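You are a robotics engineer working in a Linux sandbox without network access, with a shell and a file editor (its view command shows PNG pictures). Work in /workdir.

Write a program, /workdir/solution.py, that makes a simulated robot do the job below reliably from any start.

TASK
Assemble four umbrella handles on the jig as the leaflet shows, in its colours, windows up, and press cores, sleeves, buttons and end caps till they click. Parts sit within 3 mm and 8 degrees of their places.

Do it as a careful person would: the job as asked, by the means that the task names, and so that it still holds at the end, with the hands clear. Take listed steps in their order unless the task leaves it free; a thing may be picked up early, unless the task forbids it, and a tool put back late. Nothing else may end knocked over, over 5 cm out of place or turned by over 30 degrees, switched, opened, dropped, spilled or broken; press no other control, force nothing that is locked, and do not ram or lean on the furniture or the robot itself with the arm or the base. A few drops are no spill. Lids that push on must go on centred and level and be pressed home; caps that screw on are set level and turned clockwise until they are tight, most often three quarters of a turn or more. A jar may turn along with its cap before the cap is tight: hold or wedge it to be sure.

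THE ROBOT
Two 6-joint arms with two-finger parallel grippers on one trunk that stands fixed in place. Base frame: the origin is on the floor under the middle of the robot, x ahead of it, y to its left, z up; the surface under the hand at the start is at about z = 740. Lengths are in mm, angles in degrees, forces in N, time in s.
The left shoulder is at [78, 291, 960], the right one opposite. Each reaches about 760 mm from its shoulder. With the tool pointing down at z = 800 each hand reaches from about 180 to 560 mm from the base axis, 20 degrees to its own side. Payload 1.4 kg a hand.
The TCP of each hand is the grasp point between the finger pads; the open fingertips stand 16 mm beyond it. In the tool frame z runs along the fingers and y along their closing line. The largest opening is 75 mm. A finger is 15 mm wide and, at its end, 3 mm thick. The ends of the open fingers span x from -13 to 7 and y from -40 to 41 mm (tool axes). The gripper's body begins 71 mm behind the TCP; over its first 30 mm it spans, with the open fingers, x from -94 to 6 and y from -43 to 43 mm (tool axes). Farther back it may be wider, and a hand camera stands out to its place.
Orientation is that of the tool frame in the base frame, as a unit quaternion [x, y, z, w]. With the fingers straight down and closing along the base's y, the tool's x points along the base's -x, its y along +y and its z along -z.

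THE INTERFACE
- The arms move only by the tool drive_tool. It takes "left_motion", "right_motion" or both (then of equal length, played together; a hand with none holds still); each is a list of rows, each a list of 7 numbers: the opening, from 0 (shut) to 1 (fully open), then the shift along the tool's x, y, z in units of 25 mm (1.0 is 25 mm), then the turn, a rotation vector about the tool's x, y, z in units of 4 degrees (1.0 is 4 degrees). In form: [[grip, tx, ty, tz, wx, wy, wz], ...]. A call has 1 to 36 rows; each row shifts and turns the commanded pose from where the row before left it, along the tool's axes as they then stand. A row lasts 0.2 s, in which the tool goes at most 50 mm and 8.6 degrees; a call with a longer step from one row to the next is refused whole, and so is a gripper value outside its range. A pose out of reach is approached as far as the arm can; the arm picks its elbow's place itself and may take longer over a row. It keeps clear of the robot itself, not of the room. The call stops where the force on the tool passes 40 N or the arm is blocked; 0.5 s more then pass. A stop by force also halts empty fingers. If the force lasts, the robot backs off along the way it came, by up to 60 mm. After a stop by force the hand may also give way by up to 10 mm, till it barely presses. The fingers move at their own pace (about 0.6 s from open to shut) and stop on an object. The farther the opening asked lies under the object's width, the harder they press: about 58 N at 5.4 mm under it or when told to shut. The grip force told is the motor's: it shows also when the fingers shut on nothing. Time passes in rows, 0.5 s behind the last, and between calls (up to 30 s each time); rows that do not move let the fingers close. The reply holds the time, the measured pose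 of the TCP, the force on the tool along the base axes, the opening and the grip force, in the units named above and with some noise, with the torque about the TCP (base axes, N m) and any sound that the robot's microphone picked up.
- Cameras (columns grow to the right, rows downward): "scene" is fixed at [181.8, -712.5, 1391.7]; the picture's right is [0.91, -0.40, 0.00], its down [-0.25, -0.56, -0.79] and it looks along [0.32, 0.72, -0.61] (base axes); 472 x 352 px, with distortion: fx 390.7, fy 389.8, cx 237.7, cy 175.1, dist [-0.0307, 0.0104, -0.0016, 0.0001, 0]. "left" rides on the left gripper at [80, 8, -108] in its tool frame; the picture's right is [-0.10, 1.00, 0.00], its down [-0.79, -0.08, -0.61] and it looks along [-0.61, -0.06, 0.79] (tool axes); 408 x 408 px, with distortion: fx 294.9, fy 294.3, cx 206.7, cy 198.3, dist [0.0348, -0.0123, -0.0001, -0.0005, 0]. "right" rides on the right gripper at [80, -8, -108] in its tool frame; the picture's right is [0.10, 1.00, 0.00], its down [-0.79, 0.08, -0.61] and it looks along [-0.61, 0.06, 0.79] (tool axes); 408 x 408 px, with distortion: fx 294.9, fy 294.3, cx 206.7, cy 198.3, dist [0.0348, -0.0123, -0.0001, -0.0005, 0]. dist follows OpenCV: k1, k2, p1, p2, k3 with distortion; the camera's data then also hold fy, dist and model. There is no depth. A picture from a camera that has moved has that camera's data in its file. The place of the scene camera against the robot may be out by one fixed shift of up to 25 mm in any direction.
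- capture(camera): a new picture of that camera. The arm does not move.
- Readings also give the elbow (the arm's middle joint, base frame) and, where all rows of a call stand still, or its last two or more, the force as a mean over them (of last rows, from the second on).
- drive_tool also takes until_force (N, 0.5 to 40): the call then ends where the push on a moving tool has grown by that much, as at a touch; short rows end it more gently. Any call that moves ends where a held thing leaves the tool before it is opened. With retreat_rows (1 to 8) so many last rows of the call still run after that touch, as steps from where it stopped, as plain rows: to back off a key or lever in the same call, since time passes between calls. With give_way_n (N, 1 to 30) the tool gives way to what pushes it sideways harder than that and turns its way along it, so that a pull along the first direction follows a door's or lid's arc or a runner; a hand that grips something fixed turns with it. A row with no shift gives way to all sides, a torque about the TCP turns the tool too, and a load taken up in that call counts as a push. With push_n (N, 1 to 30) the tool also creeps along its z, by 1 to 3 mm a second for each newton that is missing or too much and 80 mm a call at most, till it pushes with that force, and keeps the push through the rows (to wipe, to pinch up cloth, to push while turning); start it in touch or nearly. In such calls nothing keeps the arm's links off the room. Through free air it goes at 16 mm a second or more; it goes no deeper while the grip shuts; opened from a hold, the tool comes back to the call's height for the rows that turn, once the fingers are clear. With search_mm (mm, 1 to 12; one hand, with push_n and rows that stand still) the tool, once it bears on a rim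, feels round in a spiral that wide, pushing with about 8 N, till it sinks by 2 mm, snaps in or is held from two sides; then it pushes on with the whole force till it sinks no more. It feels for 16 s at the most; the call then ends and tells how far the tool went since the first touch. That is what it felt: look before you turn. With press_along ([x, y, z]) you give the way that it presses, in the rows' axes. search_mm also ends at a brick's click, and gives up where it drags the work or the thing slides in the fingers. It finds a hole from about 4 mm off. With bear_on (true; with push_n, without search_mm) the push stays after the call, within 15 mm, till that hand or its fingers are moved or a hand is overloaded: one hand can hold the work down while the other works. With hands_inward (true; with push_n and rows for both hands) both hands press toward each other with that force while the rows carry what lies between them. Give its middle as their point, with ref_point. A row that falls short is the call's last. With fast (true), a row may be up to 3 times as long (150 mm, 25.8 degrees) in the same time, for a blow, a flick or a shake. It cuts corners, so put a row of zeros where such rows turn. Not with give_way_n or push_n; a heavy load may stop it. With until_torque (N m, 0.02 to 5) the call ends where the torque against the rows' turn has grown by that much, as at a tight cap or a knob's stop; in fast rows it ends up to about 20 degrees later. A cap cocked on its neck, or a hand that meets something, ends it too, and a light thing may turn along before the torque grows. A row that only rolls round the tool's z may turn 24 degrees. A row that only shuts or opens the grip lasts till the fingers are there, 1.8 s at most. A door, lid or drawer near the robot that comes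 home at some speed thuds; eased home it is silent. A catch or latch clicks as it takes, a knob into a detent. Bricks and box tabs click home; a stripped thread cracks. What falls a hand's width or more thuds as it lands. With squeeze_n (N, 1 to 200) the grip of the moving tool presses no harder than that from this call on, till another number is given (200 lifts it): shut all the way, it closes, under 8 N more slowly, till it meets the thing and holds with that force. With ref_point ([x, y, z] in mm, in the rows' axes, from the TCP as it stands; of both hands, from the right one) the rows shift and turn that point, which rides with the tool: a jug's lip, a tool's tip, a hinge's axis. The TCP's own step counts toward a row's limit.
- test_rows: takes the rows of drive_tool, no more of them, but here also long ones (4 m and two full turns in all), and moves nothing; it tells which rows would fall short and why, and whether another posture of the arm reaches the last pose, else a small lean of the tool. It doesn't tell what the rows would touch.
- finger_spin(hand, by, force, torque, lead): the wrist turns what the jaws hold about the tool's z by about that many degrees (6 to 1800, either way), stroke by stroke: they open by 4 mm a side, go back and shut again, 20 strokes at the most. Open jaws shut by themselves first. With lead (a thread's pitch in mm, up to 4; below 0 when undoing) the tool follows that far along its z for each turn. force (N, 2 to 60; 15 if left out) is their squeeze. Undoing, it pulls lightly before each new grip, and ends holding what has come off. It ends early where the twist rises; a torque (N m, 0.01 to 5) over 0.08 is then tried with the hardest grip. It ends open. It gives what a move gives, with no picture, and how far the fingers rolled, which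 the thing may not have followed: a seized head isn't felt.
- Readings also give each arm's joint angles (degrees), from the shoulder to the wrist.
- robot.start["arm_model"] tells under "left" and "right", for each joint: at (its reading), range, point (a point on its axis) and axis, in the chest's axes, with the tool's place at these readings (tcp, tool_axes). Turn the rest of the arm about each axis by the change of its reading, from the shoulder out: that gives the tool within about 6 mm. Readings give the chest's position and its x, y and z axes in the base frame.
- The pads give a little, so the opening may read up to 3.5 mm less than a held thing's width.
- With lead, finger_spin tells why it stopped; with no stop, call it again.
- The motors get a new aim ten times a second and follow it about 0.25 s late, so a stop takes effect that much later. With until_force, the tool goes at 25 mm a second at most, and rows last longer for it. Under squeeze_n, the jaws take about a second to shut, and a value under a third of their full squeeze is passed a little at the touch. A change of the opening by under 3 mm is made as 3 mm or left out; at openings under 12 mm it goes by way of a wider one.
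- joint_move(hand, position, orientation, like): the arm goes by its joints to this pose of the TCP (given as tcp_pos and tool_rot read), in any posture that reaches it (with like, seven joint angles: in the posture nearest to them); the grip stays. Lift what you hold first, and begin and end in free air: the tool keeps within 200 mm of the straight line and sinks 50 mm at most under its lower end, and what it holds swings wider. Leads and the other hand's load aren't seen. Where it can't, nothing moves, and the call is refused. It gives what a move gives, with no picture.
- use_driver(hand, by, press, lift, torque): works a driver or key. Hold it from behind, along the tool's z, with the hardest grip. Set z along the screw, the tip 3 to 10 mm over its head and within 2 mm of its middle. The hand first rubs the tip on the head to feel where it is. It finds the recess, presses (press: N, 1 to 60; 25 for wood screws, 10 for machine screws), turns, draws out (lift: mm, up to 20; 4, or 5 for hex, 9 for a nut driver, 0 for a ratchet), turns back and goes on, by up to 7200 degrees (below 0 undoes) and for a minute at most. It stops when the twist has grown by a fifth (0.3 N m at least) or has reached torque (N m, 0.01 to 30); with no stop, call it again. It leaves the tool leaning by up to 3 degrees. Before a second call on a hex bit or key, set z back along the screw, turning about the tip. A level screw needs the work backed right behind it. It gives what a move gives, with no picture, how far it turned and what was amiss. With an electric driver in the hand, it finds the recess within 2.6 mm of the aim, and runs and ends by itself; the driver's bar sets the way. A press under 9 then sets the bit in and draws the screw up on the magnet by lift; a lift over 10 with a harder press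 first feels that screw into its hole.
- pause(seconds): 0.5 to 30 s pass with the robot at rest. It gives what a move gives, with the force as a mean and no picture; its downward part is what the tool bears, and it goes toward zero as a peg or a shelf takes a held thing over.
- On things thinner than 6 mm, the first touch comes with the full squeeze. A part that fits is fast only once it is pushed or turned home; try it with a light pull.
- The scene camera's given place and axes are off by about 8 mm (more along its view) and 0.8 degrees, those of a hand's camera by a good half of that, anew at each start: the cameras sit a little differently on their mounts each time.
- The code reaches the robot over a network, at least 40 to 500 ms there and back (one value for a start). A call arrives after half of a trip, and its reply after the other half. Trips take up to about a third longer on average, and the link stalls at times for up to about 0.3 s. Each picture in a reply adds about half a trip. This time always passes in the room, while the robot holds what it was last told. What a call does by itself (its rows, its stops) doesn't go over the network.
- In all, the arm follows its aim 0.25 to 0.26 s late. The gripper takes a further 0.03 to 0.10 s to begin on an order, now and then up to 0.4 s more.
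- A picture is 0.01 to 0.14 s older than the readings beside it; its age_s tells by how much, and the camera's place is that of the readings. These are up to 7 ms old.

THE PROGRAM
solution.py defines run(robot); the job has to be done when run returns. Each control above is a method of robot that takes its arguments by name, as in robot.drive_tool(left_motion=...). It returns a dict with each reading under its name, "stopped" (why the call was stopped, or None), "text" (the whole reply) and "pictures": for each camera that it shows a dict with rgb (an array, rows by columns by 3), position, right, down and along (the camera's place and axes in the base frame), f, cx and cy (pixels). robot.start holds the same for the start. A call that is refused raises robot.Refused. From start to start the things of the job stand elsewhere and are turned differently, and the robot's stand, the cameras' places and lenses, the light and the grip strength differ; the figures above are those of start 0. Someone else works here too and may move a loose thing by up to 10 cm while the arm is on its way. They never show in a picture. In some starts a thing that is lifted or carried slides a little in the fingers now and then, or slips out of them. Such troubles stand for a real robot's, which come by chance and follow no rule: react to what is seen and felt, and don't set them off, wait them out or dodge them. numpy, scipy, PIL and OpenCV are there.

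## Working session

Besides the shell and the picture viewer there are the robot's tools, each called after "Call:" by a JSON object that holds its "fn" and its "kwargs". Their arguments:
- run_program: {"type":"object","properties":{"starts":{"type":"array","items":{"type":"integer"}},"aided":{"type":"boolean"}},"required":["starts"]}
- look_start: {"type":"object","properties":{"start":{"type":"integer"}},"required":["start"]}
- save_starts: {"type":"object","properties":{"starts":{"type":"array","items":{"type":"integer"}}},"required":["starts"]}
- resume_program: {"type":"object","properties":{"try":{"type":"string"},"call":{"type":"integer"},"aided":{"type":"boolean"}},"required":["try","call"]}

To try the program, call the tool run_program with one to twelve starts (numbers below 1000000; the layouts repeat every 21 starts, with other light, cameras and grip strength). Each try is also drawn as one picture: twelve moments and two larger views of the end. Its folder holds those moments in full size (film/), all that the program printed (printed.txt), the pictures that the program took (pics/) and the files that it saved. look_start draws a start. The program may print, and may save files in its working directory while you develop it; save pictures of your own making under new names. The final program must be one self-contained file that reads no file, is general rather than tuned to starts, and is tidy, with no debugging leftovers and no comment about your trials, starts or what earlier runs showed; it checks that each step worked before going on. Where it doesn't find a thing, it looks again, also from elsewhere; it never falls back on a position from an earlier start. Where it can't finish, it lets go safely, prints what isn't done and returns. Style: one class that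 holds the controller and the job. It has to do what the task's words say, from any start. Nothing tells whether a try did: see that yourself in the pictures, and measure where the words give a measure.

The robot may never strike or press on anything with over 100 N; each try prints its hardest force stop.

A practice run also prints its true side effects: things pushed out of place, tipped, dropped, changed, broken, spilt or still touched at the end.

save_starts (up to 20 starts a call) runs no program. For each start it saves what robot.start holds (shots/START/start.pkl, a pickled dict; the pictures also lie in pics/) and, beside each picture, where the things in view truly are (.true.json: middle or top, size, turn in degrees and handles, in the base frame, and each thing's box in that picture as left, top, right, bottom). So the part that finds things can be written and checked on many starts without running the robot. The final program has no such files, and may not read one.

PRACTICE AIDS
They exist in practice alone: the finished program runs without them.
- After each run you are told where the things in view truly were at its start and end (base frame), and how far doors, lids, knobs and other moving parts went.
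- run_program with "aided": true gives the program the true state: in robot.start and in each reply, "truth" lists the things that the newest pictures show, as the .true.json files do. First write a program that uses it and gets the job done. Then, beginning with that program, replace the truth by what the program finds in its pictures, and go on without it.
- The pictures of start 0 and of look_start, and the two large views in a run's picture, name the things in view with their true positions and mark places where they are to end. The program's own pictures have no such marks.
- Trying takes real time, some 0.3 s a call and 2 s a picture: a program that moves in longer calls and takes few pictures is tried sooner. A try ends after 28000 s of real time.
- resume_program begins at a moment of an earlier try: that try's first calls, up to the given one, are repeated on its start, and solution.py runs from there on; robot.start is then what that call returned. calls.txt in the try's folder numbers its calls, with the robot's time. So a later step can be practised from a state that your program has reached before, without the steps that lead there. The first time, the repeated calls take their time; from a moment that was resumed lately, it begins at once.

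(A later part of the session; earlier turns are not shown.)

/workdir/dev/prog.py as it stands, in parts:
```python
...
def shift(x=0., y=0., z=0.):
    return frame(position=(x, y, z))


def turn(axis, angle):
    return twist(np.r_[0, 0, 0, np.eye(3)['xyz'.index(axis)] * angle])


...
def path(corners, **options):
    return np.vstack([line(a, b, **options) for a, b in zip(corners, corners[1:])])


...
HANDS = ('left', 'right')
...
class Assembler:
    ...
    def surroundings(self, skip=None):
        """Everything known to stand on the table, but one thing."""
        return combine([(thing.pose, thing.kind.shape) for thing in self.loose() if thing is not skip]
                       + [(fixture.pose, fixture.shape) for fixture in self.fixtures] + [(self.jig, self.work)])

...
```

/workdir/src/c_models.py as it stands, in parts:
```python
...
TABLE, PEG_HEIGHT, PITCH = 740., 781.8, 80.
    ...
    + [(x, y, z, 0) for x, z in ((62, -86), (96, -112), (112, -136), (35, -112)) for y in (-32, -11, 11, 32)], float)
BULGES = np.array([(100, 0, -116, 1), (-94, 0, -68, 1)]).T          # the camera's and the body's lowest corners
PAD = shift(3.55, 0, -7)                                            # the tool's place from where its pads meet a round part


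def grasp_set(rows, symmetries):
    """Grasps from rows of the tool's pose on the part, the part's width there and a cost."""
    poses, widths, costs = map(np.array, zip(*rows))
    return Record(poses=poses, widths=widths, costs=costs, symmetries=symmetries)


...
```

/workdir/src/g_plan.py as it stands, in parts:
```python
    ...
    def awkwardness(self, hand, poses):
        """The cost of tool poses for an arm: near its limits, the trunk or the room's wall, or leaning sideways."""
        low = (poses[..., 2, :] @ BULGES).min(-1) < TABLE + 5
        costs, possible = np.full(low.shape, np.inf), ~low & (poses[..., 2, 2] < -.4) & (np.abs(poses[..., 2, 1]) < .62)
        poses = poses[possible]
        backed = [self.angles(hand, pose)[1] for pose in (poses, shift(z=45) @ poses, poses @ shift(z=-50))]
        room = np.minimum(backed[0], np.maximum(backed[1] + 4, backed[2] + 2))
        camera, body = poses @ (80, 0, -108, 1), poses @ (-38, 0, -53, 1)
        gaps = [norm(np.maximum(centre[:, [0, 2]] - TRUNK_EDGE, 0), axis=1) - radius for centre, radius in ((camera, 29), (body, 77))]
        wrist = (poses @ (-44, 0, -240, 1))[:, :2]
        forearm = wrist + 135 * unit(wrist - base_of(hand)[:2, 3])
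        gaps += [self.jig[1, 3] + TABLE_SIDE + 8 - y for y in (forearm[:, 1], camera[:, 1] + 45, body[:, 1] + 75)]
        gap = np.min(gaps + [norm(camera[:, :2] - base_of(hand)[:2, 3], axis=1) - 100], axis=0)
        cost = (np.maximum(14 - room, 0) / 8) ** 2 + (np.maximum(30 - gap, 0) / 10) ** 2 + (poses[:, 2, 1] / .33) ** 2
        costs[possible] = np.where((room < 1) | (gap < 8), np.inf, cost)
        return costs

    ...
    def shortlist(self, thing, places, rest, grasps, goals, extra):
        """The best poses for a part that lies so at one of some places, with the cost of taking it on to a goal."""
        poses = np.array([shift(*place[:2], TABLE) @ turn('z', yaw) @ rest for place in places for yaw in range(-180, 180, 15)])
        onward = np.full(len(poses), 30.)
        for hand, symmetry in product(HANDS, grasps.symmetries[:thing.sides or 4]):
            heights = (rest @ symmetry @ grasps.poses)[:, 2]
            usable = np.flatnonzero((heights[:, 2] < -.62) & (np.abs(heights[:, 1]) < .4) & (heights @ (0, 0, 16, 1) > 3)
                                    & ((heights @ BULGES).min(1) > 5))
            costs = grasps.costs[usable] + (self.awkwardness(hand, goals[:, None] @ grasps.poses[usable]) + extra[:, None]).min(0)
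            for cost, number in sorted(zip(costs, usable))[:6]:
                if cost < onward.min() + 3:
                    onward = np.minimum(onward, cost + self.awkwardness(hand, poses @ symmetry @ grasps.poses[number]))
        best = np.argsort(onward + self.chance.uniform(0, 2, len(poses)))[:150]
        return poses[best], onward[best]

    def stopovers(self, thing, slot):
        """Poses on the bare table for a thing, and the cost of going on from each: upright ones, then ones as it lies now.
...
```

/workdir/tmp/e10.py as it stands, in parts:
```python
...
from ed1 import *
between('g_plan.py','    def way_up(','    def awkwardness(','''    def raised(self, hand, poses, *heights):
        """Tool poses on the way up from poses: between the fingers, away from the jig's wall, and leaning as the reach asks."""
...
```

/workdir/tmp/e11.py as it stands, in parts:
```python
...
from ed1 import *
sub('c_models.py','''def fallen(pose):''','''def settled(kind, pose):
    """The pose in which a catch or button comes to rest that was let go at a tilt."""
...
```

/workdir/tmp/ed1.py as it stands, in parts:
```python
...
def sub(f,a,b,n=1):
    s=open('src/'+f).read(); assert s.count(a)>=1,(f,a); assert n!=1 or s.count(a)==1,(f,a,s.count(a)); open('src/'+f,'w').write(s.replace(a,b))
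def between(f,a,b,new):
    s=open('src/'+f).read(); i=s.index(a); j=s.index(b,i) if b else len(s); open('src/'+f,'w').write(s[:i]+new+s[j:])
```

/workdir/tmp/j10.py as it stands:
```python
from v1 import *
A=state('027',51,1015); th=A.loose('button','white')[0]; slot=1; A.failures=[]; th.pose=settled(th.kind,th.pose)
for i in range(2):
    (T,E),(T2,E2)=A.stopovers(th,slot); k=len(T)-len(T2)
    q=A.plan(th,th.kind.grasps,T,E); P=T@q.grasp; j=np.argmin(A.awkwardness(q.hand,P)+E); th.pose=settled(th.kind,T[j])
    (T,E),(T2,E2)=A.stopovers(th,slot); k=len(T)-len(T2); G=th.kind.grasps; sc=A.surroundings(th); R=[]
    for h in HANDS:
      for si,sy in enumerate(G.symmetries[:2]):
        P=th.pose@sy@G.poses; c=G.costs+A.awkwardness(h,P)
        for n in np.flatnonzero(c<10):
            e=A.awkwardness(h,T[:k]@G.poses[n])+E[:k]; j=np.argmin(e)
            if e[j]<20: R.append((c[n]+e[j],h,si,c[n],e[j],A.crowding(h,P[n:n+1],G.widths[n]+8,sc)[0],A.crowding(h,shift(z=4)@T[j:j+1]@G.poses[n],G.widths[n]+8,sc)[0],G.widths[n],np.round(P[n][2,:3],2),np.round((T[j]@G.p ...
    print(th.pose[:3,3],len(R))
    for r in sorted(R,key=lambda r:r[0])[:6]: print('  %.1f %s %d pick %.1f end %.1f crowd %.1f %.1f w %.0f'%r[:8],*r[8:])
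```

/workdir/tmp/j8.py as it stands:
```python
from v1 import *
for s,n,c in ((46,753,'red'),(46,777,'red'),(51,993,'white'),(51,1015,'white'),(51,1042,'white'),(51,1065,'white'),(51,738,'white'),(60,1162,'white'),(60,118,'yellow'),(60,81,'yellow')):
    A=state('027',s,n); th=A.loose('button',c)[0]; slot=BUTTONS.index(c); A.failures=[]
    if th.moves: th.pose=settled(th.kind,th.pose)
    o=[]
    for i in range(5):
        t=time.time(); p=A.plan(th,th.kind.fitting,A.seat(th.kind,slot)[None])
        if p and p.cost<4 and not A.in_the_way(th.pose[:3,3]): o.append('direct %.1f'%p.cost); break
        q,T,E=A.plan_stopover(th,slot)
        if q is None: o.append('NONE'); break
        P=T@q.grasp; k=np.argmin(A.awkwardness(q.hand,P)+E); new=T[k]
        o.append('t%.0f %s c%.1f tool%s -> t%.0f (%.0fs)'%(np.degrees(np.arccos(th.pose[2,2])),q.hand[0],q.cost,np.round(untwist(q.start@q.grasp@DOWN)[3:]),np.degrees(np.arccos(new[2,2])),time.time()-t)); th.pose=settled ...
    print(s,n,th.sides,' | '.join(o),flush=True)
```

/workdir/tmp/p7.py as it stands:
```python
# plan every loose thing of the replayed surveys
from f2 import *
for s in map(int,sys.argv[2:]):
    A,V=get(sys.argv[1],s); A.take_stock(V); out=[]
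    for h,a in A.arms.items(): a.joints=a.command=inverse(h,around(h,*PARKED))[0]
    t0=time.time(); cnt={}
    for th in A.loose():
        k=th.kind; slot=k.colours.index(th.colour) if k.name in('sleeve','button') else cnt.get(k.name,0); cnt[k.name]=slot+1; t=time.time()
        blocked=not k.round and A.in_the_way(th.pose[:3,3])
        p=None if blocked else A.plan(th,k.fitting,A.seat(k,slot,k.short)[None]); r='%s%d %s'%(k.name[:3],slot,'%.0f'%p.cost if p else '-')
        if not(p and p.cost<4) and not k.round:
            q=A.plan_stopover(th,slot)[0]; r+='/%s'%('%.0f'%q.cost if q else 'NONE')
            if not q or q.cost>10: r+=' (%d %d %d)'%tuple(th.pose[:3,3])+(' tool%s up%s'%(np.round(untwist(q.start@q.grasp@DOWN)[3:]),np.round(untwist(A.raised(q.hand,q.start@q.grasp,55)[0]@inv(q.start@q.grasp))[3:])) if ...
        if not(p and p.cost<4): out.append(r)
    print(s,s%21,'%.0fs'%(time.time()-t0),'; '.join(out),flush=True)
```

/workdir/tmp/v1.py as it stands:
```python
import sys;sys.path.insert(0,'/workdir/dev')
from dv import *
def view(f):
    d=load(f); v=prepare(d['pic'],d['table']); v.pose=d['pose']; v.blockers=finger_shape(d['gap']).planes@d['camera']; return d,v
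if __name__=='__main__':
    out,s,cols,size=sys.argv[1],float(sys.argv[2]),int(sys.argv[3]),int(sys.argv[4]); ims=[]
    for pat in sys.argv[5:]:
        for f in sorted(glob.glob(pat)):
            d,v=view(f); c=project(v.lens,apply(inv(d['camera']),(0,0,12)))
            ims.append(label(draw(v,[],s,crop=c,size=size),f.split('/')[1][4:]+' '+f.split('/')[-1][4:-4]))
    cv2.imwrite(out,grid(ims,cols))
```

```bash
cd /workdir && cat > tmp/e12.py <<'E'
import sys; sys.path.insert(0,'tmp')
from ed1 import *
sub('c_models.py',"""BULGES = np.array([(100, 0, -116, 1), (-94, 0, -68, 1)]).T          # the camera's and the body's lowest corners
""","")
sub('c_models.py','''def grasp_set(rows''','''def headroom(poses):
    """How far the camera, the gripper's body and the fingertips at tool poses stay above the height that they need."""
    corners = np.array([(100, 0, -116, 1), (-94, 0, -68, 1), (-78, 0, -54, 1), (-5, 0, 16, 1), (6, 0, 16, 1)])
    return (poses[..., 2, :] @ corners.T - (5, 5, 4, -.5, -.5)).min(-1)


def grasp_set(rows''')
sub('g_plan.py',"low = (poses[..., 2, :] @ BULGES).min(-1) < TABLE + 5","low = headroom(poses) < TABLE")
sub('g_plan.py','''            heights = (rest @ symmetry @ grasps.poses)[:, 2]
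            usable = np.flatnonzero((heights[:, 2] < -.62) & (np.abs(heights[:, 1]) < .4) & (heights @ (0, 0, 16, 1) > 3)
                                    & ((heights @ BULGES).min(1) > 5))
''','''            tools = rest @ symmetry @ grasps.poses
            usable = np.flatnonzero((tools[:, 2, 2] < -.62) & (np.abs(tools[:, 2, 1]) < .4) & (headroom(tools) > 1.5))
''')
E
python tmp/e12.py; python build.py; (python tmp/p7.py 025 29 31 36 37 38 2>&1 | cut -c1-600) & cd /workdir; python tmp/j8.py; wait
```

```text
46 753 2 t180 l c4.3 tool[-13.  22.  59.] -> t110 (2s) | t90 l c10.0 tool[  1.   6. -15.] -> t90 (1s) | t90 l c5.9 tool[ 27. -21. 102.] -> t22 (2s) | direct 0.0
46 777 2 t180 l c5.9 tool[-21.   9. 131.] -> t110 (2s) | t90 l c4.3 tool[ 14.  14. -89.] -> t22 (2s) | direct 0.0
51 993 2 t90 l c9.3 tool[  8.  29. -29.] -> t90 (1s) | t90 l c4.2 tool[-19.  11. 119.] -> t22 (1s) | direct 0.0
51 1015 2 t180 l c5.1 tool[-20. -26. -74.] -> t110 (2s) | t90 l c10.0 tool[   7.    3. -135.] -> t90 (3s) | t90 l c5.3 tool[ -35.  -15. -131.] -> t22 (4s) | direct 0.0
51 1042 2 direct 0.0
51 1065 2 t90 l c5.3 tool[  23.    6. -148.] -> t22 (4s) | direct 0.6
51 738 None t88 r c4.3 tool[  6. -32.  33.] -> t22 (3s) | direct 0.0
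60 1162 2 t90 l c9.3 tool[ 19.  25. -74.] -> t90 (2s) | t90 l c4.2 tool[  19.   11. -120.] -> t22 (3s) | direct 0.0
60 118 None t2 r c13.7 tool[ 9. -7. -9.] -> t0 (4s) | direct 0.0
60 81 None t2 r c13.5 tool[ -0. -12.  -0.] -> t0 (4s) | direct 0.0
29 8 5s cor0 6; cat0 -/0; cat2 -/2; but0 -/0
31 10 24s cat3 -/24 (552 -1 752) tool[ 30. -12.   3.] up[ 4. -7. -0.]; but0 -/0; but1 -/4
36 15 5s cor0 -; cor1 13; cat1 -/0; cat2 -/0; but0 -/0; but1 -/5; but2 -/8
37 16 5s cor0 5; cat0 -/0; cat2 -/0; cat3 -/0; but0 -/5; but1 -/0; but3 4/2
38 17 7s cor0 5; cat3 -/0; but0 -/0; but1 -/4; but2 -/0; but3 -/5
```

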